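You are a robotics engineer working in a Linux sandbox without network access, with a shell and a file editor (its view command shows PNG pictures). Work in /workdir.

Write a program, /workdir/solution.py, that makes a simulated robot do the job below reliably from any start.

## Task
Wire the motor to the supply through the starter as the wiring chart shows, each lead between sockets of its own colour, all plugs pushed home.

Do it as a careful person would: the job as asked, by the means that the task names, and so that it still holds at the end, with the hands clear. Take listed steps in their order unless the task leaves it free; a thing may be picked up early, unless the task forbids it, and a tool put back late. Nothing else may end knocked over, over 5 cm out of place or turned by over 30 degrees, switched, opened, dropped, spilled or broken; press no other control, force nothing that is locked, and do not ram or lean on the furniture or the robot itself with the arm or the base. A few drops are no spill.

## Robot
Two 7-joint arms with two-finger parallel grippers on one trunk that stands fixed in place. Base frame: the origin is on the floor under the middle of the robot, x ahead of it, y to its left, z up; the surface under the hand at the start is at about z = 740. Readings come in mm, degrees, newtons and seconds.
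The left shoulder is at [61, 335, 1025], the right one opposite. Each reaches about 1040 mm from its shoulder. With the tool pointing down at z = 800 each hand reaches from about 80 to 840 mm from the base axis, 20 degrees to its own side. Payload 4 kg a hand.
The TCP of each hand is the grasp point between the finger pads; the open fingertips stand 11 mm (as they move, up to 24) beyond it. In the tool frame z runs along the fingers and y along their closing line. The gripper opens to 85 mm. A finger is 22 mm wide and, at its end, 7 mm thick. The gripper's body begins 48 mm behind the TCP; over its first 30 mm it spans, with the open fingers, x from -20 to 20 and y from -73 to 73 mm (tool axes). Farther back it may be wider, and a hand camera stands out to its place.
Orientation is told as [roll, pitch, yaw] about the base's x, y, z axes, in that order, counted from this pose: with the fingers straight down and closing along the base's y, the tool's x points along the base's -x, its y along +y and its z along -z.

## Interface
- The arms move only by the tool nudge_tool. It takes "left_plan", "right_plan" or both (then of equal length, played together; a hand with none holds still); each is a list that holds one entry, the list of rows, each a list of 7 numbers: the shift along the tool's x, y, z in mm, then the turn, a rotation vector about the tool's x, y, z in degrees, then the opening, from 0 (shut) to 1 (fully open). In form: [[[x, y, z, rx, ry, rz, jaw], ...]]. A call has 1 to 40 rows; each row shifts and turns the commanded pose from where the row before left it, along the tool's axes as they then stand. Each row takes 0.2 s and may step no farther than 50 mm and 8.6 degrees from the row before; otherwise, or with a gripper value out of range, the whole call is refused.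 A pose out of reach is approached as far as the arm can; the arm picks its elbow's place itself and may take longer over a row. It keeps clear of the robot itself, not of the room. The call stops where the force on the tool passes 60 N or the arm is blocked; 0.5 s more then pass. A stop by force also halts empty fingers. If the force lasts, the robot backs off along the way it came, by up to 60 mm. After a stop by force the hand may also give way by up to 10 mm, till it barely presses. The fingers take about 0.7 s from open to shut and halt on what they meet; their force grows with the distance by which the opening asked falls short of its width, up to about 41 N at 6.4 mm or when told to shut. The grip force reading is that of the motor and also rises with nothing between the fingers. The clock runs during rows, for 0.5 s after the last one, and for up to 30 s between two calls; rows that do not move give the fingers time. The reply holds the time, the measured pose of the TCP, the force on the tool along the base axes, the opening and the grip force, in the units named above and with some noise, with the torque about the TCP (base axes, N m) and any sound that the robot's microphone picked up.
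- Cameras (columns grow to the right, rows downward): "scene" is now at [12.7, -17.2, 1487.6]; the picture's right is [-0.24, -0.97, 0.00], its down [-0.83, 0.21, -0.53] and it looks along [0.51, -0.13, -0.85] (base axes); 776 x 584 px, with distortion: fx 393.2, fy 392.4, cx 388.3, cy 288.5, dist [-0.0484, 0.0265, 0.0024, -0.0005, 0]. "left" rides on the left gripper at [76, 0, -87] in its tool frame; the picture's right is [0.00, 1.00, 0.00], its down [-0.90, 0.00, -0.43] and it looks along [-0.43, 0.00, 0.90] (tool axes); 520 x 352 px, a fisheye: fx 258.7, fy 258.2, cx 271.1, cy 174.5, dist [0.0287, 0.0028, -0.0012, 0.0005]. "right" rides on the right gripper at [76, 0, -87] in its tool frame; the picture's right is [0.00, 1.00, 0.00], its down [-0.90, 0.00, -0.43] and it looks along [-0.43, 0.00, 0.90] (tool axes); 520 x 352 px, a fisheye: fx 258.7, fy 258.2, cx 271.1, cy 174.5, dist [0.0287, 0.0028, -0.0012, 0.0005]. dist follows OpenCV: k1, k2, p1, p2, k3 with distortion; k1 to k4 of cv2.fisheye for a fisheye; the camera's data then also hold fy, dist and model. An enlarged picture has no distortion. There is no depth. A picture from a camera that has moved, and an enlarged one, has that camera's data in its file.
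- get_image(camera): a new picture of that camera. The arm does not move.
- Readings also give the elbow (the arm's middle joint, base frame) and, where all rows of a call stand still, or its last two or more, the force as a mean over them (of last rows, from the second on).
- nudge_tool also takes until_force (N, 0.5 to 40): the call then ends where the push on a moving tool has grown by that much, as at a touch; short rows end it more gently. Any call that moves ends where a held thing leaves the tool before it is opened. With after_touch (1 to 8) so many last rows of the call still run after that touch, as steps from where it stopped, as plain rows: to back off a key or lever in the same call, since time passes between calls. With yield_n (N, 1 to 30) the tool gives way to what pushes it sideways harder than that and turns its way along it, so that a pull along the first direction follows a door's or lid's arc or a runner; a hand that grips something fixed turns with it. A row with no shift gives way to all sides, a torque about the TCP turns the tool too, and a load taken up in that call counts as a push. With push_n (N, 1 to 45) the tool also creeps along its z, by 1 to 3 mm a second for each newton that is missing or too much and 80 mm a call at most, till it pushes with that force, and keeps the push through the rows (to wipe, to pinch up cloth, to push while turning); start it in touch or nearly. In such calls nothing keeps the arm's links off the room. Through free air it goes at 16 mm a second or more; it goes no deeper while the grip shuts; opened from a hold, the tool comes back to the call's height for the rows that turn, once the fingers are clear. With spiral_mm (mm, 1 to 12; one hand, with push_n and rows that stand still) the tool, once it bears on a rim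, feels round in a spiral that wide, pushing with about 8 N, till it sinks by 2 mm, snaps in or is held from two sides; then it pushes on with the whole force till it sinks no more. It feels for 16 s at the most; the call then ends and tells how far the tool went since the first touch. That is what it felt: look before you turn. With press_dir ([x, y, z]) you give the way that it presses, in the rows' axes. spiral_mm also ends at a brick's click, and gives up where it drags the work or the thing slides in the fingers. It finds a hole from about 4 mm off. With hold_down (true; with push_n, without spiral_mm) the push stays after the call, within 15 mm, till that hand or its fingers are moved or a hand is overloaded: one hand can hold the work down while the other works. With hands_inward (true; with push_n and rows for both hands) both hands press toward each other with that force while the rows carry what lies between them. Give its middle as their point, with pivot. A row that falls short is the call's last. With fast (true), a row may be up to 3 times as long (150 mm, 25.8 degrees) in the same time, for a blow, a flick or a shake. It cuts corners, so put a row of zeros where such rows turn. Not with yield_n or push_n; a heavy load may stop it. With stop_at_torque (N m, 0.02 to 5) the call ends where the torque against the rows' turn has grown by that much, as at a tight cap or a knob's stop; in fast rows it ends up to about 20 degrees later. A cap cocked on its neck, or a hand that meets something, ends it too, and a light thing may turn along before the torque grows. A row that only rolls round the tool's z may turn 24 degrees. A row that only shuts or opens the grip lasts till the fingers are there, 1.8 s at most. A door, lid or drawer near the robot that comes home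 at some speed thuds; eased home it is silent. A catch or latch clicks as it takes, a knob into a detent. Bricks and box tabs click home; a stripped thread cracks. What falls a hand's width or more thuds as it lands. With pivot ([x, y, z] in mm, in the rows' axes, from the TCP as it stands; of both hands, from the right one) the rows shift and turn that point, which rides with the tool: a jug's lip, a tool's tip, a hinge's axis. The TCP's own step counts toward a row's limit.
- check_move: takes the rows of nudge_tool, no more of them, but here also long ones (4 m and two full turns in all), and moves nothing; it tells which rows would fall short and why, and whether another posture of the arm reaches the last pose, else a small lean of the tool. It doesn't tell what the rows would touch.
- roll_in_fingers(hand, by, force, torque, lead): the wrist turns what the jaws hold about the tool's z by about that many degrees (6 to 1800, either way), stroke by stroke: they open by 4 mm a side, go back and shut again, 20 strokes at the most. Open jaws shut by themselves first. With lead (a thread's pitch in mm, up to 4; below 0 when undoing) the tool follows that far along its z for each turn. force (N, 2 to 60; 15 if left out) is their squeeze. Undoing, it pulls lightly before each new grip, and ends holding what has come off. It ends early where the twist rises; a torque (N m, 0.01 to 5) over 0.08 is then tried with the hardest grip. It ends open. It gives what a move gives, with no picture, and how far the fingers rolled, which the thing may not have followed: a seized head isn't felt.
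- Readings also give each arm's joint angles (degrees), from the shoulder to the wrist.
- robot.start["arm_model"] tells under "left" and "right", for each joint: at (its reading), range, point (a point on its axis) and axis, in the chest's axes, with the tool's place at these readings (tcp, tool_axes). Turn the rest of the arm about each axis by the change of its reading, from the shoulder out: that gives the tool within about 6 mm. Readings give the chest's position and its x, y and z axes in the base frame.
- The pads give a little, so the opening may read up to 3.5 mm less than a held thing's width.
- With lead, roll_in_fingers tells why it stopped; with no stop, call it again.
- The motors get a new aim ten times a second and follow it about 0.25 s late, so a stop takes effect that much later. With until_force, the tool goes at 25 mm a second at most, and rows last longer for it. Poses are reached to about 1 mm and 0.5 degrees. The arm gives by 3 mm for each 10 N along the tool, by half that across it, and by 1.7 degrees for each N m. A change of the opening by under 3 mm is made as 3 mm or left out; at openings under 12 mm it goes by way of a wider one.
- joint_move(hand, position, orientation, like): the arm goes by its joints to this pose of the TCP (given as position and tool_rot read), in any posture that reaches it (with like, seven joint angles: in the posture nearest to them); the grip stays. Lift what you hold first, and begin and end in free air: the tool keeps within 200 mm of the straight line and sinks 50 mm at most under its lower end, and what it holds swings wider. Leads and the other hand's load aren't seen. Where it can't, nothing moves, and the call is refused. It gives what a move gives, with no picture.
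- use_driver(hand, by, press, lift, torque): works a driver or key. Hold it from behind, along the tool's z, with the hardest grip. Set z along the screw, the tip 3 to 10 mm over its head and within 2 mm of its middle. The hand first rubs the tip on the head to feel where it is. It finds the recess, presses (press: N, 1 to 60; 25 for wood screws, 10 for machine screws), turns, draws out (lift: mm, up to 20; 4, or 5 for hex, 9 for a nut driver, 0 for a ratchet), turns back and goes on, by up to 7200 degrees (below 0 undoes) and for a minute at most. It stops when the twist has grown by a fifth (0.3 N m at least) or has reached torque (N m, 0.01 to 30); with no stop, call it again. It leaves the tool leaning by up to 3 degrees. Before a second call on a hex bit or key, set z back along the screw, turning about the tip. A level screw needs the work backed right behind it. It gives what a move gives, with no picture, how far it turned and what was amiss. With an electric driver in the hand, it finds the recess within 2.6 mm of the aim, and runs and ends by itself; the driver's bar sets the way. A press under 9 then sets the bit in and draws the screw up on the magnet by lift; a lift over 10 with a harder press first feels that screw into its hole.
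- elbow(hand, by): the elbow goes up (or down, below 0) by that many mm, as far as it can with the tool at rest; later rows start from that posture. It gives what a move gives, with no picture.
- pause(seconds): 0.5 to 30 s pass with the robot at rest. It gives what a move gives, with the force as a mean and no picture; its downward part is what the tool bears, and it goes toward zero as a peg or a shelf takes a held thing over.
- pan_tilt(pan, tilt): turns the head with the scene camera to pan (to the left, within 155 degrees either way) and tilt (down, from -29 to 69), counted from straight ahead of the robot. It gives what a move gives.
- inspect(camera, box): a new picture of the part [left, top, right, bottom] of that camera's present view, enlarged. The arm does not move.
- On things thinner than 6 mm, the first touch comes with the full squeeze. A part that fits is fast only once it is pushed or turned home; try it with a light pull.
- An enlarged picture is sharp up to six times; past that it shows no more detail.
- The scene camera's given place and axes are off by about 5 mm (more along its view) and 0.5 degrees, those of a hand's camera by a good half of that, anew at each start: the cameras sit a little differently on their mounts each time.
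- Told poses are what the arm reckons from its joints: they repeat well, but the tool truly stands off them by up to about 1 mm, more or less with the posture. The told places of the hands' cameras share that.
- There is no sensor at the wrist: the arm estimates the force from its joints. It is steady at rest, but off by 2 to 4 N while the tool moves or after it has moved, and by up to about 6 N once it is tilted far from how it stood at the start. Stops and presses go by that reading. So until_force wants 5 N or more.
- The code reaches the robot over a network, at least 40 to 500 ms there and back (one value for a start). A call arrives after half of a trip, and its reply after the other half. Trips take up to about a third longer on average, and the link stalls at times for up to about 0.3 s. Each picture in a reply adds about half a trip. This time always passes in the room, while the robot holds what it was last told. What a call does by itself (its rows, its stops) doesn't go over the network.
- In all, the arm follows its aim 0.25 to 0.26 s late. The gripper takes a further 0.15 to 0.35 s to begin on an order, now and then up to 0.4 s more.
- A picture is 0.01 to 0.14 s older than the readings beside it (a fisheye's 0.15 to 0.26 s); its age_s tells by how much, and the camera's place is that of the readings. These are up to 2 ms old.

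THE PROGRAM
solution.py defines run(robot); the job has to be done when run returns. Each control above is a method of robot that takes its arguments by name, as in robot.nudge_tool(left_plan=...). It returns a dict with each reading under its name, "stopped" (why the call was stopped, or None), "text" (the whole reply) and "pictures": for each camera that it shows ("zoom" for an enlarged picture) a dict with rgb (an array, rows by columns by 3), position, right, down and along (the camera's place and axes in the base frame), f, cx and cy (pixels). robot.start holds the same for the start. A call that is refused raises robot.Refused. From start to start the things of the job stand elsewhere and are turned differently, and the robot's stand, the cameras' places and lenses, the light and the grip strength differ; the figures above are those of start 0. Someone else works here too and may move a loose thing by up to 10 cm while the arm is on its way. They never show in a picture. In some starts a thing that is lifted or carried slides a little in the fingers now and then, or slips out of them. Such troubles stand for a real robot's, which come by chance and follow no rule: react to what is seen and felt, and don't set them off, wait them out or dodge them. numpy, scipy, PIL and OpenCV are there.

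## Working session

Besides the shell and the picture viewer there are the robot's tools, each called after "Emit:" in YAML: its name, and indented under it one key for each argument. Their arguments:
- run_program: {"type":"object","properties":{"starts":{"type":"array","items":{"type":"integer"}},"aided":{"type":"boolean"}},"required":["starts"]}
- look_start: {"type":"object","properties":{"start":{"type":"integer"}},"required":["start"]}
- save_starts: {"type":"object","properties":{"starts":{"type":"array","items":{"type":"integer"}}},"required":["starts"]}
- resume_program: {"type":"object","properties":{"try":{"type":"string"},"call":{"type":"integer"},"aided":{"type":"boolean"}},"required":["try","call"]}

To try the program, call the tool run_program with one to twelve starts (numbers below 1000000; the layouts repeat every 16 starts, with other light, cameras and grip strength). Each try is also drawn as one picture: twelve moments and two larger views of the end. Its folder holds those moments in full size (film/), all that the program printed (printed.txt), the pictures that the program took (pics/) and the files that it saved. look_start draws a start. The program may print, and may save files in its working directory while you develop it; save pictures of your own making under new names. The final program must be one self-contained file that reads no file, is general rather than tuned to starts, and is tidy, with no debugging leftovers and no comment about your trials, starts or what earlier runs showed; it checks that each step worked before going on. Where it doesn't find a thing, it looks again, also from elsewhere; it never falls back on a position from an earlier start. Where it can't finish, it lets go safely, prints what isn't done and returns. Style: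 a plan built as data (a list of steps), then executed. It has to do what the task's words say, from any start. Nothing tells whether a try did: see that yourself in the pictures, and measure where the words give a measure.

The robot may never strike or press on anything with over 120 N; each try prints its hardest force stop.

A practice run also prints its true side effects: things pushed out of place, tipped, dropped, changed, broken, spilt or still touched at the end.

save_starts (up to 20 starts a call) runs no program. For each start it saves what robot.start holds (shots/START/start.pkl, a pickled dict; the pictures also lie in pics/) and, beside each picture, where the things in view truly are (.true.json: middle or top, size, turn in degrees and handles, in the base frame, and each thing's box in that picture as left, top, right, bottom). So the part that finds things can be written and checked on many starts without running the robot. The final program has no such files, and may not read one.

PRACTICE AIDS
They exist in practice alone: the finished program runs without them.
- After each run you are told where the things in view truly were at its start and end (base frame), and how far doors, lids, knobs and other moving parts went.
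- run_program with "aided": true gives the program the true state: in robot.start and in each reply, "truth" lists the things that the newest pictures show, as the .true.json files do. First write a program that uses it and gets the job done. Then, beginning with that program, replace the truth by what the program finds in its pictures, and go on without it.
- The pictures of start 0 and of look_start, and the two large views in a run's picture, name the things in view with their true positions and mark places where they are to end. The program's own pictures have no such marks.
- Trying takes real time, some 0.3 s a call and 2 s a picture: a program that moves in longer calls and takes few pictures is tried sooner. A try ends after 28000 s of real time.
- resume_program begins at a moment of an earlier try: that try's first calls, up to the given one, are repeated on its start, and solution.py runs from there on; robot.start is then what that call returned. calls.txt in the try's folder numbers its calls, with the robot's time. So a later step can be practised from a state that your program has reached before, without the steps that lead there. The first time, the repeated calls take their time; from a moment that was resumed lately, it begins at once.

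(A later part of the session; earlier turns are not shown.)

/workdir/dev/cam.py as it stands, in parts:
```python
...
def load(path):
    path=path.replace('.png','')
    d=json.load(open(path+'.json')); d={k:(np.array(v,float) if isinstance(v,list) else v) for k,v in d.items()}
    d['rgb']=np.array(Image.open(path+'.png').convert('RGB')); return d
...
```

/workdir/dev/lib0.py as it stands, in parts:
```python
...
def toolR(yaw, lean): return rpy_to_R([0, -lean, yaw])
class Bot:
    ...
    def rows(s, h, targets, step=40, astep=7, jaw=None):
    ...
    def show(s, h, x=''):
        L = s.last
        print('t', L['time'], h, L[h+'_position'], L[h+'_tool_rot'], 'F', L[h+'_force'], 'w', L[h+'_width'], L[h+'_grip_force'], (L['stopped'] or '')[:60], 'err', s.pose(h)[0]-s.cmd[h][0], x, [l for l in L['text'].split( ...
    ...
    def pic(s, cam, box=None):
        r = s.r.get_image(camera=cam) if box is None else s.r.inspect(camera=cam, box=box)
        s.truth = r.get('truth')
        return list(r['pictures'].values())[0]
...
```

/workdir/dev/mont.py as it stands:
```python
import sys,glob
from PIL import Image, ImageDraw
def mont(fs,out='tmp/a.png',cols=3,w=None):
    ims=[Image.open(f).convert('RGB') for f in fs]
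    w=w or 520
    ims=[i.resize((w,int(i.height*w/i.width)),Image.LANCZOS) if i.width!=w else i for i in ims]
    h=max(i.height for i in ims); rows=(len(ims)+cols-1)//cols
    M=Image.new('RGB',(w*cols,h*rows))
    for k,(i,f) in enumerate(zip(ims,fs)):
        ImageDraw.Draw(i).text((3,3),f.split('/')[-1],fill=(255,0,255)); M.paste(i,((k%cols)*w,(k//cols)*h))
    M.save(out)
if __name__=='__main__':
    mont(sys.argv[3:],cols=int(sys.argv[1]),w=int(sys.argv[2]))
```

Emit:
run_program:
  starts: [0]
  aided: true

```text
start 0: the program ran to its end; ended at 79 s after 51 calls; force stops 0; side effects: none; picture: runs/010_start0/film.png
truly, at the start (base frame, mm): yellow lead middle [395.0, -134.0, 743.0]; yellow plug middle [502.0, -87.0, 747.0], turned -77.0 degrees; yellow plug middle [512.0, -132.0, 747.0], turned -77.0 degrees; green lead middle [513.0, 175.0, 743.0]; green plug middle [596.0, 255.0, 747.0], turned -54.0 degrees; green plug middle [623.0, 218.0, 747.0], turned -54.0 degrees; red lead middle [352.0, -344.0, 743.0]; red plug middle [459.0, -297.0, 747.0], turned -77.0 degrees; red plug middle [469.0, -342.0, 747.0], turned -77.0 degrees; blue lead middle [371.0, 44.0, 743.0]; blue plug middle [477.0, 94.0, 747.0], turned -76.0 degrees; blue plug middle [487.0, 50.0, 747.0], turned -76.0 degrees; black lead middle [280.0, -471.0, 743.0]; black plug middle [397.0, -470.0, 747.0], turned -100.0 degrees; black plug middle [388.0, -515.0, 747.0], turned -100.0 degrees; yellow lead middle [411.0, -430.0, 743.0]
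truly, at the end (base frame, mm): yellow lead middle [457.0, 44.0, 764.0]; yellow plug middle [552.0, 152.0, 785.0], turned -90.0 degrees; yellow plug middle [552.0, -64.0, 784.0], turned -90.0 degrees; green lead middle [513.0, 175.0, 743.0]; green plug middle [596.0, 255.0, 747.0], turned -54.0 degrees; green plug middle [623.0, 218.0, 747.0], turned -54.0 degrees; red lead middle [352.0, -344.0, 743.0]; red plug middle [459.0, -297.0, 747.0], turned -77.0 degrees; red plug middle [469.0, -342.0, 747.0], turned -77.0 degrees; blue lead middle [370.0, 44.0, 743.0]; blue plug middle [476.0, 94.0, 747.0], turned -76.0 degrees; blue plug middle [487.0, 50.0, 747.0], turned -76.0 degrees; black lead middle [280.0, -471.0, 743.0]; black plug middle [397.0, -470.0, 747.0], turned -100.0 degrees; black plug middle [388.0, -515.0, 747.0], turned -100.0 degrees; yellow lead middle [411.0, -430.0, 743.0]
51.0], -80.0, 93)]
t 41.4 left [505.8, 152.5, 805.3] [0.2, -15.0, -0.2] F [1.9, 2.5, 2.3] w 13.6 40.5  err [0.  0.5 0. ] wall 3.0 []
t 42.3 left [518.0, 153.1, 806.2] [0.3, -15.0, -0.2] F [2.0, 1.6, 0.5] w 13.6 40.3  err [0.2 1.1 0.9] wall 1.6 []
t 44.5 left [535.3, 151.6, 805.1] [0.3, -14.0, -0.4] F [-13.4, -0.5, 4.2] w 13.6 40.6  err [-9.5 -0.4 -0.2] wall 4.4 []
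t 45.5 left [535.1, 151.6, 804.7] [0.1, -14.8, -0.2] F [2.4, 0.2, -1.6] w 13.6 40.9  err [-0.2  0.  -0.4] wall 1.4 []
t 46.8 left [535.3, 152.7, 805.6] [0.1, -14.8, -0.2] F [2.4, 1.3, -1.8] w 22.8 0.1  err [0.  1.1 0.5] wall 1.8 []
t 48.4 left [509.1, 153.3, 903.2] [0.0, -14.8, -0.1] F [4.0, 1.3, -0.3] w 22.8 0.1  err [-0.3  0.6  1. ] wall 0.9 []
t 50.1 left [449.2, 301.5, 951.4] [0.0, -14.9, -0.2] F [4.4, -0.3, 0.4] w 22.8 0.1  err [-0.8  1.5  1.4] wall 1.0 []
     [([552.0, 152.0, 785.0], 0.0, 91), ([386.0, -27.0, 751.0], -81.0, 93)]
t 54.5 left [383.0, -6.7, 898.0] [-0.2, -14.7, -81.0] F [0.4, -0.4, -1.4] w 26.0 0.1  err [-0.   1.4  1. ] wall 2.2 []
t 56.6 left [382.7, -6.4, 769.0] [0.2, -14.9, -81.1] F [0.0, 1.5, 6.2] w 26.0 0.1  err [-0.3  1.7  2. ] wall 2.3 []
t 58.0 left [383.9, -6.2, 769.2] [0.1, -14.8, -81.1] F [2.3, 1.0, 4.4] w 13.2 40.7  err [0.9 1.9 2.2] wall 3.1 []
t 60.3 left [353.9, -5.7, 828.7] [0.0, -14.7, -81.1] F [3.6, -0.6, 0.3] w 13.2 41.2  err [ 0.   0.5 -0.5] wall 4.7 []
t 63.7 left [480.4, -63.9, 830.2] [0.0, -15.2, -0.1] F [2.4, 2.9, 1.0] w 13.2 40.9  err [0.4 0.6 0.2] wall 6.9 []
t 64.8 left [503.2, -62.9, 802.6] [0.1, -15.0, -0.1] F [2.6, 0.5, 0.3] w 13.2 40.3  err [ 0.1  0.4 -0.4] wall 2.2 []
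t 65.8 left [514.5, -62.6, 802.8] [0.1, -14.9, -0.1] F [3.7, 0.0, 0.0] w 13.2 40.6  err [-0.6  0.7 -0.2] wall 1.8 []
t 68.0 left [530.7, -64.1, 802.4] [0.2, -14.0, -0.4] F [-15.7, 3.3, 2.5] w 13.2 40.7  err [-11.4  -0.8  -0.6] wall 4.9 []
t 68.9 left [530.5, -64.0, 802.1] [-0.1, -14.6, -0.2] F [2.2, -0.7, -1.0] w 13.2 40.4  err [-0.2  0.1 -0.3] wall 1.2 []
t 70.3 left [530.5, -63.3, 801.9] [0.1, -14.9, 0.2] F [2.2, 2.1, 0.9] w 22.8 0.1  err [-0.2  0.8 -0.5] wall 1.3 []
t 71.6 left [504.6, -62.6, 898.5] [0.0, -15.0, 0.2] F [1.9, 1.1, -0.1] w 22.8 0.1  err [-0.   0.7  0. ] wall 0.8 []
t 74.4 left [450.1, 300.1, 950.8] [-0.1, -15.0, 0.1] F [2.9, 0.2, -1.2] w 22.8 0.0  err [0.1 0.1 0.8] wall 1.9 []
     [([552.0, 152.0, 785.0], 0.0, 91), ([552.0, -64.0, 784.0], 0.0, 92)]
t 77.9 left [430.8, 101.5, 851.3] [0.0, -24.6, -49.9] F [2.6, 0.8, -1.2] w 22.8 0.0  err [0.8 1.5 1.3] wall 1.9 []
```

```bash
cd /workdir; cut -c1-150 runs/010_start0/printed.txt | grep -v 'F \[[ -]*[0-4]\.'; python3 dev/mont.py 4 400 $(ls runs/010_start0/pics/*.png | tail -n +4)
```

```text
     [([501.0, -86.0, 807.0], 13.0, 90), ([513.0, -134.0, 747.0], 13.0, 90)]
     [([502.0, -86.0, 868.0], 13.0, 90), ([514.0, -137.0, 747.0], 3.0, 88)]
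     [([502.0, -86.0, 927.0], 13.0, 90), ([516.0, -137.0, 748.0], -24.0, 81)]
     [([502.0, -86.0, 987.0], 13.0, 90), ([519.0, -137.0, 755.0], -67.0, 63)]
     [([502.0, -86.0, 1047.0], 13.0, 90), ([493.0, -137.0, 762.0], 237.0, 40)]
     [([502.0, -86.0, 1108.0], 13.0, 90), ([398.0, -111.0, 773.0], 200.0, 3)]
     [([498.0, 120.0, 1048.0], 1.0, 90), ([390.0, -34.0, 762.0], 200.0, 42)]
     [([498.0, 120.0, 898.0], 0.0, 90), ([387.0, -27.0, 751.0], -74.0, 94)]
     [([497.0, 121.0, 807.0], 0.0, 90), ([386.0, -27.0, 751.0], -80.0, 93)]
t 44.5 left [535.3, 151.6, 805.1] [0.3, -14.0, -0.4] F [-13.4, -0.5, 4.2] w 13.6 40.6  err [-9.5 -0.4 -0.2] wall 4.4 []
     [([552.0, 152.0, 785.0], 0.0, 91), ([386.0, -27.0, 751.0], -81.0, 93)]
t 68.0 left [530.7, -64.1, 802.4] [0.2, -14.0, -0.4] F [-15.7, 3.3, 2.5] w 13.2 40.7  err [-11.4  -0.8  -0.6] wall 4.9 []
     [([552.0, 152.0, 785.0], 0.0, 91), ([552.0, -64.0, 784.0], 0.0, 92)]
```

View /workdir/tmp/a.png

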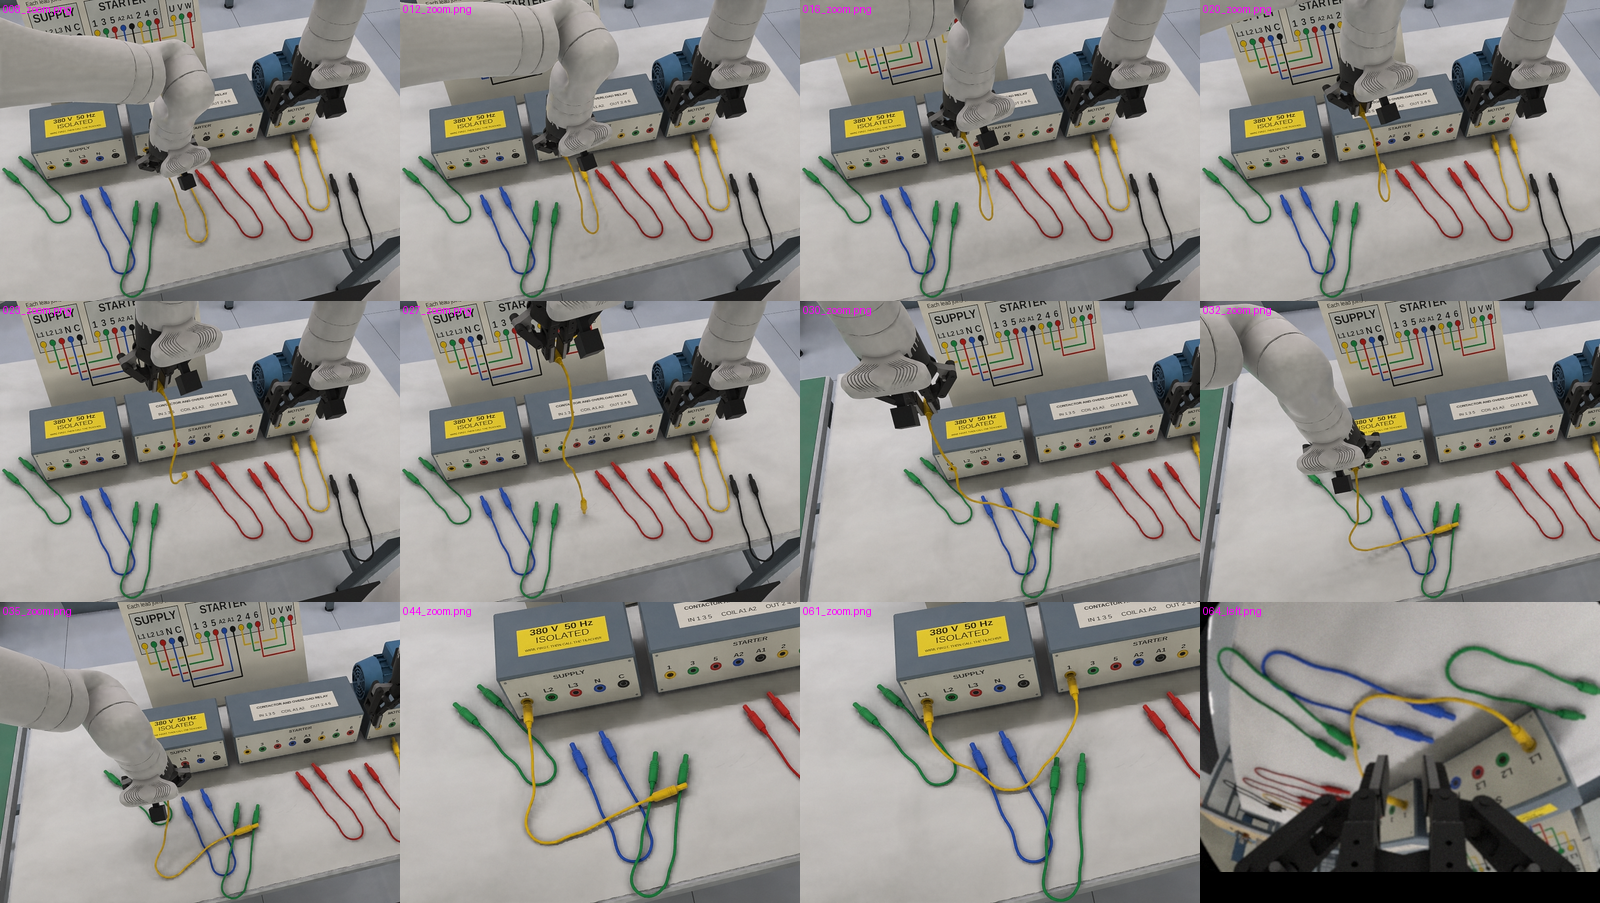

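```bash
cd /workdir; python3 - <<'EOF'
import pickle,numpy as np
for s in range(16):
    d=pickle.load(open(f'shots/{s}/start.pkl','rb')); P=d['pictures']
    print(s,P['scene']['position'],P['scene']['f'],d['head pan, tilt'],d['left_position'],d['right_position'],P['left']['f'],P['left']['cx'],P['left']['cy'],np.round(P['left']['position']-d['left_position'],1),d['left_joint angles'][6],d['right_joint angles'][6],P['left']['rgb'].shape,P['scene']['rgb'].shape)
EOF
cat > dev/e1.py <<'EOF'
def run(robot):
    b = Bot(robot)
    L=b.rows('left',[([430,330,1170],toolR(0,30))]); R=b.rows('right',[([430,-330,1170],toolR(0,30))])
    n=max(len(L),len(R)); z=[0,0,0,0,0,0,1.]
    b.last=robot.nudge_tool(left_plan=[L+[z]*(n-len(L))],right_plan=[R+[z]*(n-len(R))])
    b.show('left'); b.show('right')
    r=robot.pan_tilt(pan=-10,tilt=55)
    p=b.pic('scene')
    A=np.array([p['right'],p['down'],p['along']])
    for y0,y1 in ((520,40),(120,-360),(-280,-760)):
        P=np.array([[x,y,z] for x,z in ((260,740),(760,800)) for y in (y0,y1)])
        c=(P-p['position'])@A.T; uv=c[:,:2]/c[:,2:]*p['f']+[p['cx'],p['cy']]
        b.pic('scene',[int(v) for v in (*np.maximum(uv.min(0),0),*np.minimum(uv.max(0),[775,583]))])
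EOF
cat dev/lib0.py dev/e1.py > solution.py
```

```text
0 [  12.7  -17.2 1487.6] 393.2 [-14.1, 58.3] [441.8, 126.1, 1119.1] [482.6, -249.6, 1055.3] 258.7 271.1 174.5 [-75.8   0.6  87.3] 143.3 145.8 (352, 520, 3) (584, 776, 3)
1 [  15.1   -4.  1489.2] 393.8 [-3.1, 57.7] [438.0, 138.7, 1114.1] [407.7, -212.7, 1081.9] 258.7 271.1 174.5 [-75.6   0.8  87.3] 146.2 150.3 (352, 520, 3) (584, 776, 3)
2 [  15.6   -2.4 1489.7] 340.3 [-1.9, 57.2] [492.3, 230.2, 1044.3] [433.7, -151.4, 1122.9] 258.7 271.1 174.5 [-75.7   0.4  87.4] 157.2 145.6 (352, 520, 3) (584, 776, 3)
3 [  12.7  -23.3 1490.6] 370.7 [-18.7, 56.5] [443.0, 122.2, 1116.3] [418.3, -191.4, 1077.2] 258.7 271.1 174.5 [-75.7   0.5  87.1] 145.0 146.1 (352, 520, 3) (584, 776, 3)
4 [  13.8   -8.3 1488.3] 342.5 [-6.8, 58.4] [391.1, 242.6, 1115.5] [428.1, -168.1, 1060.0] 258.7 271.1 174.5 [-75.9   0.5  86.9] 119.9 143.2 (352, 520, 3) (584, 776, 3)
5 [1.0500e+01 6.0000e-01 1.4845e+03] 332.6 [0.5, 61.6] [511.4, 317.8, 1031.3] [427.8, -169.6, 1058.6] 258.7 271.1 174.5 [-76.    0.7  87.2] 143.6 143.4 (352, 520, 3) (584, 776, 3)
6 [  17.4  -17.4 1494.1] 399.9 [-13.4, 53.8] [509.8, 187.9, 1050.3] [487.9, -239.5, 1036.8] 258.7 271.1 174.5 [-75.8  -0.1  87.3] 144.5 142.3 (352, 520, 3) (584, 776, 3)
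7 [  17.   -18.7 1494. ] 328.3 [-14.4, 53.9] [447.9, 103.1, 1036.6] [477.3, -260.1, 1071.7] 258.7 271.1 174.5 [-75.8   0.3  87.5] 141.6 138.1 (352, 520, 3) (584, 776, 3)
8 [  20.6  -19.1 1498.7] 312.6 [-14.1, 50.4] [438.6, 136.8, 1073.6] [412.3, -204.3, 1103.4] 258.7 271.1 174.5 [-75.9   0.4  87.2] 143.7 144.2 (352, 520, 3) (584, 776, 3)
9 [   4.9  -12.9 1480.7] 366.8 [-12.0, 65.0] [478.0, 259.4, 1086.5] [434.1, -151.6, 1058.6] 258.7 271.1 174.5 [-76.2   0.6  86.8] 148.5 142.4 (352, 520, 3) (584, 776, 3)
10 [  15.8    3.1 1490. ] 310.6 [2.5, 57.0] [410.7, 205.6, 1111.0] [421.4, -184.8, 1072.8] 258.7 271.1 174.5 [-75.9   0.4  87.3] 133.0 145.5 (352, 520, 3) (584, 776, 3)
11 [1.0600e+01 1.0000e-01 1.4845e+03] 362.8 [0.1, 61.5] [441.6, 317.5, 1116.1] [446.7, -106.7, 1066.6] 258.7 271.1 174.5 [-75.9   0.3  87. ] 134.5 141.9 (352, 520, 3) (584, 776, 3)
12 [  18.6    2.  1493.1] 338.5 [1.6, 54.6] [388.2, 246.2, 1114.4] [451.6, -86.3, 1052.0] 258.7 271.1 174.5 [-75.9   0.3  87.4] 164.4 141.1 (352, 520, 3) (584, 776, 3)
13 [  22.     3.5 1497.6] 300.4 [2.5, 51.2] [505.2, 341.5, 1039.5] [442.2, -125.8, 1075.6] 258.7 271.1 174.5 [-75.8   0.6  87.4] -154.6 142.1 (352, 520, 3) (584, 776, 3)
14 [  21.   -17.6 1498.8] 374.6 [-12.9, 50.3] [426.3, 173.1, 1069.3] [477.5, -260.2, 1064.1] 258.7 271.1 174.5 [-76.    0.5  87.1] 147.2 138.6 (352, 520, 3) (584, 776, 3)
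15 [  17.2  -13.  1492.8] 318.5 [-10.1, 54.8] [522.4, 149.2, 1028.4] [487.6, -240.2, 1042.6] 258.7 271.1 174.5 [-75.7   0.1  87.1] 142.0 146.5 (352, 520, 3) (584, 776, 3)
```

Emit:
run_program:
  starts: [0,1,2,3,4,5,6,7]

```text
start 0: the program ran to its end; ended at 6 s after 6 calls; force stops 0; side effects: none; picture: runs/011_start0/film.png
truly, at the start (base frame, mm): yellow lead middle [395.0, -134.0, 743.0]; yellow plug middle [502.0, -87.0, 747.0], turned -77.0 degrees; yellow plug middle [512.0, -132.0, 747.0], turned -77.0 degrees; green lead middle [513.0, 175.0, 743.0]; green plug middle [596.0, 255.0, 747.0], turned -54.0 degrees; green plug middle [623.0, 218.0, 747.0], turned -54.0 degrees; red lead middle [352.0, -344.0, 743.0]; red plug middle [459.0, -297.0, 747.0], turned -77.0 degrees; red plug middle [469.0, -342.0, 747.0], turned -77.0 degrees; blue lead middle [371.0, 44.0, 743.0]; blue plug middle [477.0, 94.0, 747.0], turned -76.0 degrees; blue plug middle [487.0, 50.0, 747.0], turned -76.0 degrees; black lead middle [280.0, -471.0, 743.0]; black plug middle [397.0, -470.0, 747.0], turned -100.0 degrees; black plug middle [388.0, -515.0, 747.0], turned -100.0 degrees; yellow lead middle [411.0, -430.0, 743.0]
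truly, at the end (base frame, mm): yellow lead middle [395.0, -134.0, 743.0]; yellow plug middle [502.0, -87.0, 747.0], turned -77.0 degrees; yellow plug middle [512.0, -132.0, 747.0], turned -77.0 degrees; green lead middle [513.0, 175.0, 743.0]; green plug middle [596.0, 255.0, 747.0], turned -54.0 degrees; green plug middle [623.0, 218.0, 747.0], turned -54.0 degrees; red lead middle [352.0, -344.0, 743.0]; red plug middle [459.0, -297.0, 747.0], turned -77.0 degrees; red plug middle [469.0, -342.0, 747.0], turned -77.0 degrees; blue lead middle [371.0, 44.0, 743.0]; blue plug middle [477.0, 94.0, 747.0], turned -76.0 degrees; blue plug middle [487.0, 50.0, 747.0], turned -76.0 degrees; black lead middle [280.0, -471.0, 743.0]; black plug middle [397.0, -470.0, 747.0], turned -100.0 degrees; black plug middle [388.0, -515.0, 747.0], turned -100.0 degrees; yellow lead middle [411.0, -430.0, 743.0]
t 3.1 left [429.9, 330.6, 1169.9] [-0.1, -29.8, -0.3] F [5.2, 0.1, -0.2] w 85.2 0.0  err [-0.1  0.6 -0.1]  []
t 3.1 right [430.0, -330.1, 1170.3] [0.0, -30.2, 0.2] F [-1.5, -0.3, -3.3] w 85.2 0.0  err [ 0.  -0.1  0.3]  []

start 1: the program ran to its end; ended at 6 s after 6 calls; force stops 0; side effects: none; picture: runs/011_start1/film.png
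truly, at the start (base frame, mm): yellow lead middle [449.0, -92.0, 743.0]; yellow plug middle [550.0, -33.0, 747.0], turned -71.0 degrees; yellow plug middle [565.0, -76.0, 747.0], turned -71.0 degrees; green lead middle [414.0, 229.0, 743.0]; green plug middle [530.0, 244.0, 747.0], turned -94.0 degrees; green plug middle [527.0, 198.0, 747.0], turned -94.0 degrees; red lead middle [487.0, -272.0, 743.0]; red plug middle [596.0, -233.0, 747.0], turned -81.0 degrees; red plug middle [603.0, -278.0, 747.0], turned -81.0 degrees; blue lead middle [442.0, 111.0, 743.0]; blue plug middle [556.0, 134.0, 747.0], turned -90.0 degrees; blue plug middle [556.0, 88.0, 747.0], turned -90.0 degrees; black lead middle [389.0, -447.0, 743.0]; black plug middle [499.0, -407.0, 747.0], turned -81.0 degrees; black plug middle [506.0, -452.0, 747.0], turned -81.0 degrees; yellow lead middle [473.0, -374.0, 743.0]
truly, at the end (base frame, mm): yellow lead middle [449.0, -92.0, 743.0]; yellow plug middle [550.0, -33.0, 747.0], turned -71.0 degrees; yellow plug middle [565.0, -76.0, 747.0], turned -71.0 degrees; green lead middle [414.0, 229.0, 743.0]; green plug middle [530.0, 244.0, 747.0], turned -94.0 degrees; green plug middle [527.0, 198.0, 747.0], turned -94.0 degrees; red lead middle [487.0, -272.0, 743.0]; red plug middle [596.0, -233.0, 747.0], turned -81.0 degrees; red plug middle [603.0, -278.0, 747.0], turned -81.0 degrees; blue lead middle [442.0, 111.0, 743.0]; blue plug middle [556.0, 134.0, 747.0], turned -90.0 degrees; blue plug middle [556.0, 88.0, 747.0], turned -90.0 degrees; black lead middle [389.0, -447.0, 743.0]; black plug middle [499.0, -407.0, 747.0], turned -81.0 degrees; black plug middle [506.0, -452.0, 747.0], turned -81.0 degrees; yellow lead middle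 [473.0, -374.0, 743.0]
t 3.0 left [429.9, 330.3, 1170.5] [0.0, -30.1, -0.2] F [-0.8, 0.0, -0.1] w 85.2 0.1  err [-0.1  0.3  0.5]  []
t 3.0 right [430.1, -330.6, 1169.7] [0.0, -30.1, 0.2] F [-0.9, 1.0, -0.5] w 85.2 0.0  err [ 0.1 -0.6 -0.3]  []

start 2: the program ran to its end; ended at 4 s after 6 calls; force stops 0; side effects: none; picture: runs/011_start2/film.png
truly, at the start (base frame, mm): yellow lead middle [409.0, -42.0, 743.0]; yellow plug middle [518.0, 1.0, 747.0], turned -80.0 degrees; yellow plug middle [526.0, -44.0, 747.0], turned -80.0 degrees; green lead middle [384.0, 319.0, 743.0]; green plug middle [496.0, 284.0, 747.0], turned -118.0 degrees; green plug middle [474.0, 244.0, 747.0], turned -118.0 degrees; red lead middle [400.0, -211.0, 743.0]; red plug middle [516.0, -193.0, 747.0], turned -92.0 degrees; red plug middle [514.0, -238.0, 747.0], turned -92.0 degrees; blue lead middle [379.0, 234.0, 743.0]; blue plug middle [484.0, 181.0, 747.0], turned -128.0 degrees; blue plug middle [454.0, 144.0, 747.0], turned -127.0 degrees; black lead middle [331.0, -377.0, 743.0]; black plug middle [446.0, -357.0, 747.0], turned -92.0 degrees; black plug middle [445.0, -403.0, 747.0], turned -91.0 degrees; yellow lead middle [473.0, -338.0, 743.0]
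truly, at the end (base frame, mm): yellow lead middle [409.0, -42.0, 743.0]; yellow plug middle [518.0, 1.0, 747.0], turned -80.0 degrees; yellow plug middle [526.0, -44.0, 747.0], turned -80.0 degrees; green lead middle [384.0, 319.0, 743.0]; green plug middle [496.0, 284.0, 747.0], turned -118.0 degrees; green plug middle [474.0, 244.0, 747.0], turned -118.0 degrees; red lead middle [400.0, -211.0, 743.0]; red plug middle [516.0, -193.0, 747.0], turned -92.0 degrees; red plug middle [514.0, -238.0, 747.0], turned -92.0 degrees; blue lead middle [379.0, 234.0, 743.0]; blue plug middle [484.0, 181.0, 747.0], turned -128.0 degrees; blue plug middle [454.0, 144.0, 747.0], turned -127.0 degrees; black lead middle [331.0, -377.0, 743.0]; black plug middle [446.0, -357.0, 747.0], turned -92.0 degrees; black plug middle [445.0, -403.0, 747.0], turned -91.0 degrees; yellow lead middle [473.0, -338.0, 743.0]
t 2.7 left [429.3, 330.4, 1169.6] [0.1, -30.1, -0.1] F [0.2, -1.0, 0.0] w 85.0 0.1  err [-0.7  0.4 -0.4]  []
t 2.7 right [430.1, -329.8, 1169.6] [-0.1, -30.0, 0.2] F [-0.3, 1.7, -0.4] w 85.0 0.1  err [ 0.1  0.2 -0.4]  []

start 3: the program ran to its end; ended at 7 s after 6 calls; force stops 0; side effects: none; picture: runs/011_start3/film.png
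truly, at the start (base frame, mm): yellow lead middle [461.0, -121.0, 743.0]; yellow plug middle [577.0, -106.0, 747.0], turned -94.0 degrees; yellow plug middle [574.0, -152.0, 747.0], turned -94.0 degrees; green lead middle [454.0, 196.0, 743.0]; green plug middle [568.0, 219.0, 747.0], turned -90.0 degrees; green plug middle [568.0, 173.0, 747.0], turned -90.0 degrees; red lead middle [457.0, -298.0, 744.0]; red plug middle [573.0, -295.0, 747.0], turned -98.0 degrees; red plug middle [566.0, -340.0, 747.0], turned -99.0 degrees; blue lead middle [374.0, 91.0, 743.0]; blue plug middle [490.0, 81.0, 747.0], turned -106.0 degrees; blue plug middle [478.0, 37.0, 747.0], turned -106.0 degrees; black lead middle [470.0, -490.0, 743.0]; black plug middle [587.0, -494.0, 747.0], turned -103.0 degrees; black plug middle [576.0, -539.0, 747.0], turned -103.0 degrees; yellow lead middle [518.0, -381.0, 743.0]
truly, at the end (base frame, mm): yellow lead middle [461.0, -121.0, 743.0]; yellow plug middle [577.0, -106.0, 747.0], turned -94.0 degrees; yellow plug middle [574.0, -152.0, 747.0], turned -94.0 degrees; green lead middle [454.0, 196.0, 743.0]; green plug middle [568.0, 219.0, 747.0], turned -90.0 degrees; green plug middle [568.0, 173.0, 747.0], turned -90.0 degrees; red lead middle [457.0, -298.0, 744.0]; red plug middle [573.0, -295.0, 747.0], turned -98.0 degrees; red plug middle [566.0, -340.0, 747.0], turned -99.0 degrees; blue lead middle [374.0, 91.0, 743.0]; blue plug middle [490.0, 81.0, 747.0], turned -106.0 degrees; blue plug middle [478.0, 37.0, 747.0], turned -106.0 degrees; black lead middle [470.0, -490.0, 743.0]; black plug middle [587.0, -494.0, 747.0], turned -103.0 degrees; black plug middle [576.0, -539.0, 747.0], turned -103.0 degrees; yellow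 lead middle [518.0, -381.0, 743.0]
t 2.6 left [429.7, 330.6, 1169.7] [-0.1, -30.0, 0.0] F [1.0, -3.7, -0.1] w 85.1 0.0  err [-0.3  0.6 -0.3]  []
t 2.6 right [430.3, -329.8, 1169.5] [0.4, -29.8, -0.1] F [1.6, 0.0, -1.3] w 85.1 0.0  err [ 0.3  0.2 -0.5]  []

start 4: the program ran to its end; ended at 5 s after 6 calls; force stops 0; side effects: none; picture: runs/011_start4/film.png
truly, at the start (base frame, mm): yellow lead middle [404.0, -10.0, 743.0]; yellow plug middle [516.0, 25.0, 747.0], turned -84.0 degrees; yellow plug middle [521.0, -21.0, 747.0], turned -84.0 degrees; green lead middle [406.0, 286.0, 744.0]; green plug middle [511.0, 337.0, 747.0], turned -73.0 degrees; green plug middle [522.0, 294.0, 747.0], turned -78.0 degrees; red lead middle [376.0, -249.0, 744.0]; red plug middle [481.0, -197.0, 747.0], turned -74.0 degrees; red plug middle [493.0, -241.0, 747.0], turned -74.0 degrees; blue lead middle [424.0, 241.0, 744.0]; blue plug middle [538.0, 211.0, 747.0], turned -112.0 degrees; blue plug middle [517.0, 172.0, 747.0], turned -117.0 degrees; black lead middle [499.0, -420.0, 743.0]; black plug middle [609.0, -458.0, 747.0], turned -120.0 degrees; black plug middle [586.0, -498.0, 747.0], turned -120.0 degrees; yellow lead middle [295.0, -281.0, 743.0]
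truly, at the end (base frame, mm): yellow lead middle [404.0, -10.0, 743.0]; yellow plug middle [516.0, 25.0, 747.0], turned -84.0 degrees; yellow plug middle [521.0, -21.0, 747.0], turned -84.0 degrees; green lead middle [406.0, 286.0, 744.0]; green plug middle [511.0, 337.0, 747.0], turned -73.0 degrees; green plug middle [522.0, 294.0, 747.0], turned -78.0 degrees; red lead middle [376.0, -249.0, 744.0]; red plug middle [481.0, -197.0, 747.0], turned -74.0 degrees; red plug middle [493.0, -241.0, 747.0], turned -74.0 degrees; blue lead middle [424.0, 241.0, 744.0]; blue plug middle [538.0, 211.0, 747.0], turned -112.0 degrees; blue plug middle [517.0, 172.0, 747.0], turned -117.0 degrees; black lead middle [499.0, -420.0, 743.0]; black plug middle [609.0, -458.0, 747.0], turned -120.0 degrees; black plug middle [586.0, -498.0, 747.0], turned -120.0 degrees; yellow lead middle [295.0, -281.0, 743.0]
t 2.3 left [429.9, 330.4, 1170.0] [-0.1, -29.9, 0.1] F [1.3, -2.0, 0.1] w 85.1 0.1  err [-0.1  0.4  0. ]  []
t 2.3 right [430.4, -330.3, 1169.8] [0.2, -30.1, 0.1] F [-0.2, -0.8, 0.9] w 85.1 0.0  err [ 0.4 -0.3 -0.2]  []

start 5: the program ran to its end; ended at 6 s after 6 calls; force stops 0; side effects: none; picture: runs/011_start5/film.png
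truly, at the start (base frame, mm): yellow lead middle [384.0, 15.0, 743.0]; yellow plug middle [496.0, 48.0, 747.0], turned -85.0 degrees; yellow plug middle [500.0, 2.0, 747.0], turned -85.0 degrees; green lead middle [342.0, 333.0, 743.0]; green plug middle [459.0, 342.0, 747.0], turned -97.0 degrees; green plug middle [453.0, 296.0, 747.0], turned -97.0 degrees; red lead middle [391.0, -130.0, 743.0]; red plug middle [506.0, -115.0, 747.0], turned -94.0 degrees; red plug middle [503.0, -160.0, 747.0], turned -94.0 degrees; blue lead middle [249.0, 144.0, 741.0]; blue plug middle [358.0, 185.0, 747.0], turned -80.0 degrees; blue plug middle [365.0, 140.0, 747.0], turned -83.0 degrees; black lead middle [379.0, -416.0, 743.0]; black plug middle [472.0, -346.0, 747.0], turned -64.0 degrees; black plug middle [492.0, -387.0, 747.0], turned -64.0 degrees; yellow lead middle [384.0, -315.0, 743.0]
truly, at the end (base frame, mm): yellow lead middle [384.0, 15.0, 743.0]; yellow plug middle [496.0, 48.0, 747.0], turned -85.0 degrees; yellow plug middle [500.0, 2.0, 747.0], turned -85.0 degrees; green lead middle [342.0, 333.0, 743.0]; green plug middle [459.0, 342.0, 747.0], turned -97.0 degrees; green plug middle [453.0, 296.0, 747.0], turned -97.0 degrees; red lead middle [391.0, -130.0, 743.0]; red plug middle [506.0, -115.0, 747.0], turned -94.0 degrees; red plug middle [503.0, -160.0, 747.0], turned -94.0 degrees; blue lead middle [249.0, 144.0, 741.0]; blue plug middle [358.0, 185.0, 747.0], turned -80.0 degrees; blue plug middle [365.0, 140.0, 747.0], turned -83.0 degrees; black lead middle [379.0, -416.0, 743.0]; black plug middle [472.0, -346.0, 747.0], turned -64.0 degrees; black plug middle [492.0, -387.0, 747.0], turned -64.0 degrees; yellow lead middle [384.0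, -315.0, 743.0]
t 2.3 left [429.3, 330.3, 1170.4] [0.0, -30.1, -0.2] F [-1.0, 0.5, 1.2] w 85.3 0.1  err [-0.7  0.3  0.4]  []
t 2.3 right [430.3, -330.3, 1170.0] [0.4, -29.6, 0.0] F [0.1, -0.3, 1.5] w 85.3 0.0  err [ 0.3 -0.3  0. ]  []

start 6: the program ran to its end; ended at 8 s after 6 calls; force stops 0; side effects: none; picture: runs/011_start6/film.png
truly, at the start (base frame, mm): yellow lead middle [452.0, -113.0, 743.0]; yellow plug middle [540.0, -36.0, 747.0], turned -60.0 degrees; yellow plug middle [563.0, -76.0, 747.0], turned -60.0 degrees; green lead middle [435.0, 239.0, 743.0]; green plug middle [549.0, 266.0, 747.0], turned -88.0 degrees; green plug middle [551.0, 220.0, 747.0], turned -88.0 degrees; red lead middle [501.0, -244.0, 743.0]; red plug middle [614.0, -217.0, 747.0], turned -88.0 degrees; red plug middle [616.0, -263.0, 747.0], turned -88.0 degrees; blue lead middle [421.0, 141.0, 743.0]; blue plug middle [535.0, 166.0, 747.0], turned -89.0 degrees; blue plug middle [536.0, 120.0, 747.0], turned -89.0 degrees; black lead middle [455.0, -480.0, 743.0]; black plug middle [552.0, -415.0, 747.0], turned -68.0 degrees; black plug middle [570.0, -458.0, 747.0], turned -68.0 degrees; yellow lead middle [411.0, -374.0, 743.0]
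truly, at the end (base frame, mm): yellow lead middle [452.0, -113.0, 743.0]; yellow plug middle [540.0, -36.0, 747.0], turned -60.0 degrees; yellow plug middle [563.0, -76.0, 747.0], turned -60.0 degrees; green lead middle [435.0, 239.0, 743.0]; green plug middle [549.0, 266.0, 747.0], turned -88.0 degrees; green plug middle [551.0, 220.0, 747.0], turned -88.0 degrees; red lead middle [501.0, -244.0, 743.0]; red plug middle [614.0, -217.0, 747.0], turned -88.0 degrees; red plug middle [616.0, -263.0, 747.0], turned -88.0 degrees; blue lead middle [421.0, 141.0, 743.0]; blue plug middle [535.0, 166.0, 747.0], turned -89.0 degrees; blue plug middle [536.0, 120.0, 747.0], turned -89.0 degrees; black lead middle [455.0, -480.0, 743.0]; black plug middle [552.0, -415.0, 747.0], turned -68.0 degrees; black plug middle [570.0, -458.0, 747.0], turned -68.0 degrees; yellow lead middle [411.0, -374.0, 743.0]
t 4.3 left [430.2, 330.2, 1170.1] [-0.4, -30.0, -0.1] F [0.9, -3.1, -2.0] w 85.2 0.1  err [0.2 0.2 0.1]  []
t 4.3 right [430.3, -329.7, 1170.1] [0.2, -30.1, 0.0] F [0.9, 0.2, -1.0] w 85.2 0.1  err [0.3 0.3 0.1]  []

start 7: the program ran to its end; ended at 5 s after 6 calls; force stops 0; side effects: none; picture: runs/011_start7/film.png
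truly, at the start (base frame, mm): yellow lead middle [505.0, -92.0, 743.0]; yellow plug middle [622.0, -86.0, 747.0], turned -98.0 degrees; yellow plug middle [615.0, -131.0, 747.0], turned -98.0 degrees; green lead middle [410.0, 149.0, 743.0]; green plug middle [515.0, 199.0, 747.0], turned -76.0 degrees; green plug middle [527.0, 155.0, 747.0], turned -76.0 degrees; red lead middle [437.0, -270.0, 743.0]; red plug middle [553.0, -277.0, 747.0], turned -104.0 degrees; red plug middle [542.0, -321.0, 747.0], turned -104.0 degrees; blue lead middle [420.0, 62.0, 743.0]; blue plug middle [531.0, 99.0, 747.0], turned -83.0 degrees; blue plug middle [537.0, 53.0, 747.0], turned -83.0 degrees; black lead middle [528.0, -566.0, 743.0]; black plug middle [626.0, -502.0, 747.0], turned -68.0 degrees; black plug middle [643.0, -545.0, 747.0], turned -68.0 degrees; yellow lead middle [517.0, -360.0, 743.0]
truly, at the end (base frame, mm): yellow lead middle [505.0, -92.0, 743.0]; yellow plug middle [622.0, -86.0, 747.0], turned -98.0 degrees; yellow plug middle [615.0, -131.0, 747.0], turned -98.0 degrees; green lead middle [410.0, 149.0, 743.0]; green plug middle [515.0, 199.0, 747.0], turned -76.0 degrees; green plug middle [527.0, 155.0, 747.0], turned -76.0 degrees; red lead middle [437.0, -270.0, 743.0]; red plug middle [553.0, -277.0, 747.0], turned -104.0 degrees; red plug middle [542.0, -321.0, 747.0], turned -104.0 degrees; blue lead middle [420.0, 62.0, 743.0]; blue plug middle [531.0, 99.0, 747.0], turned -83.0 degrees; blue plug middle [537.0, 53.0, 747.0], turned -83.0 degrees; black lead middle [528.0, -566.0, 743.0]; black plug middle [626.0, -502.0, 747.0], turned -68.0 degrees; black plug middle [643.0, -545.0, 747.0], turned -68.0 degrees; yellow lead middle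 [517.0, -360.0, 743.0]
t 2.4 left [429.4, 330.7, 1170.5] [-0.1, -30.0, 0.0] F [-0.3, -0.2, -0.3] w 85.2 0.1  err [-0.6  0.7  0.5]  []
t 2.4 right [429.7, -329.7, 1170.1] [0.1, -30.2, -0.2] F [-0.8, 1.0, 0.7] w 85.2 0.0  err [-0.3  0.3  0.1]  []
```

```bash
cd /workdir; ls -la --time-style=full-iso runs/*/printed.txt | tail -8
```

```text
-rw-r--r-- 1 agent agent   222 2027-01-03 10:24:20.324176808 +0000 runs/011_start0/printed.txt
-rw-r--r-- 1 agent agent   221 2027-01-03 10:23:59.781305153 +0000 runs/011_start1/printed.txt
-rw-r--r-- 1 agent agent   221 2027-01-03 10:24:20.142837042 +0000 runs/011_start2/printed.txt
-rw-r--r-- 1 agent agent   221 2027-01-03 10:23:59.763292674 +0000 runs/011_start3/printed.txt
-rw-r--r-- 1 agent agent   220 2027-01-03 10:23:59.378990387 +0000 runs/011_start4/printed.txt
-rw-r--r-- 1 agent agent   219 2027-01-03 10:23:57.201503796 +0000 runs/011_start5/printed.txt
-rw-r--r-- 1 agent agent   215 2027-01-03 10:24:20.568188224 +0000 runs/011_start6/printed.txt
-rw-r--r-- 1 agent agent   222 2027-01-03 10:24:16.754836918 +0000 runs/011_start7/printed.txt
```

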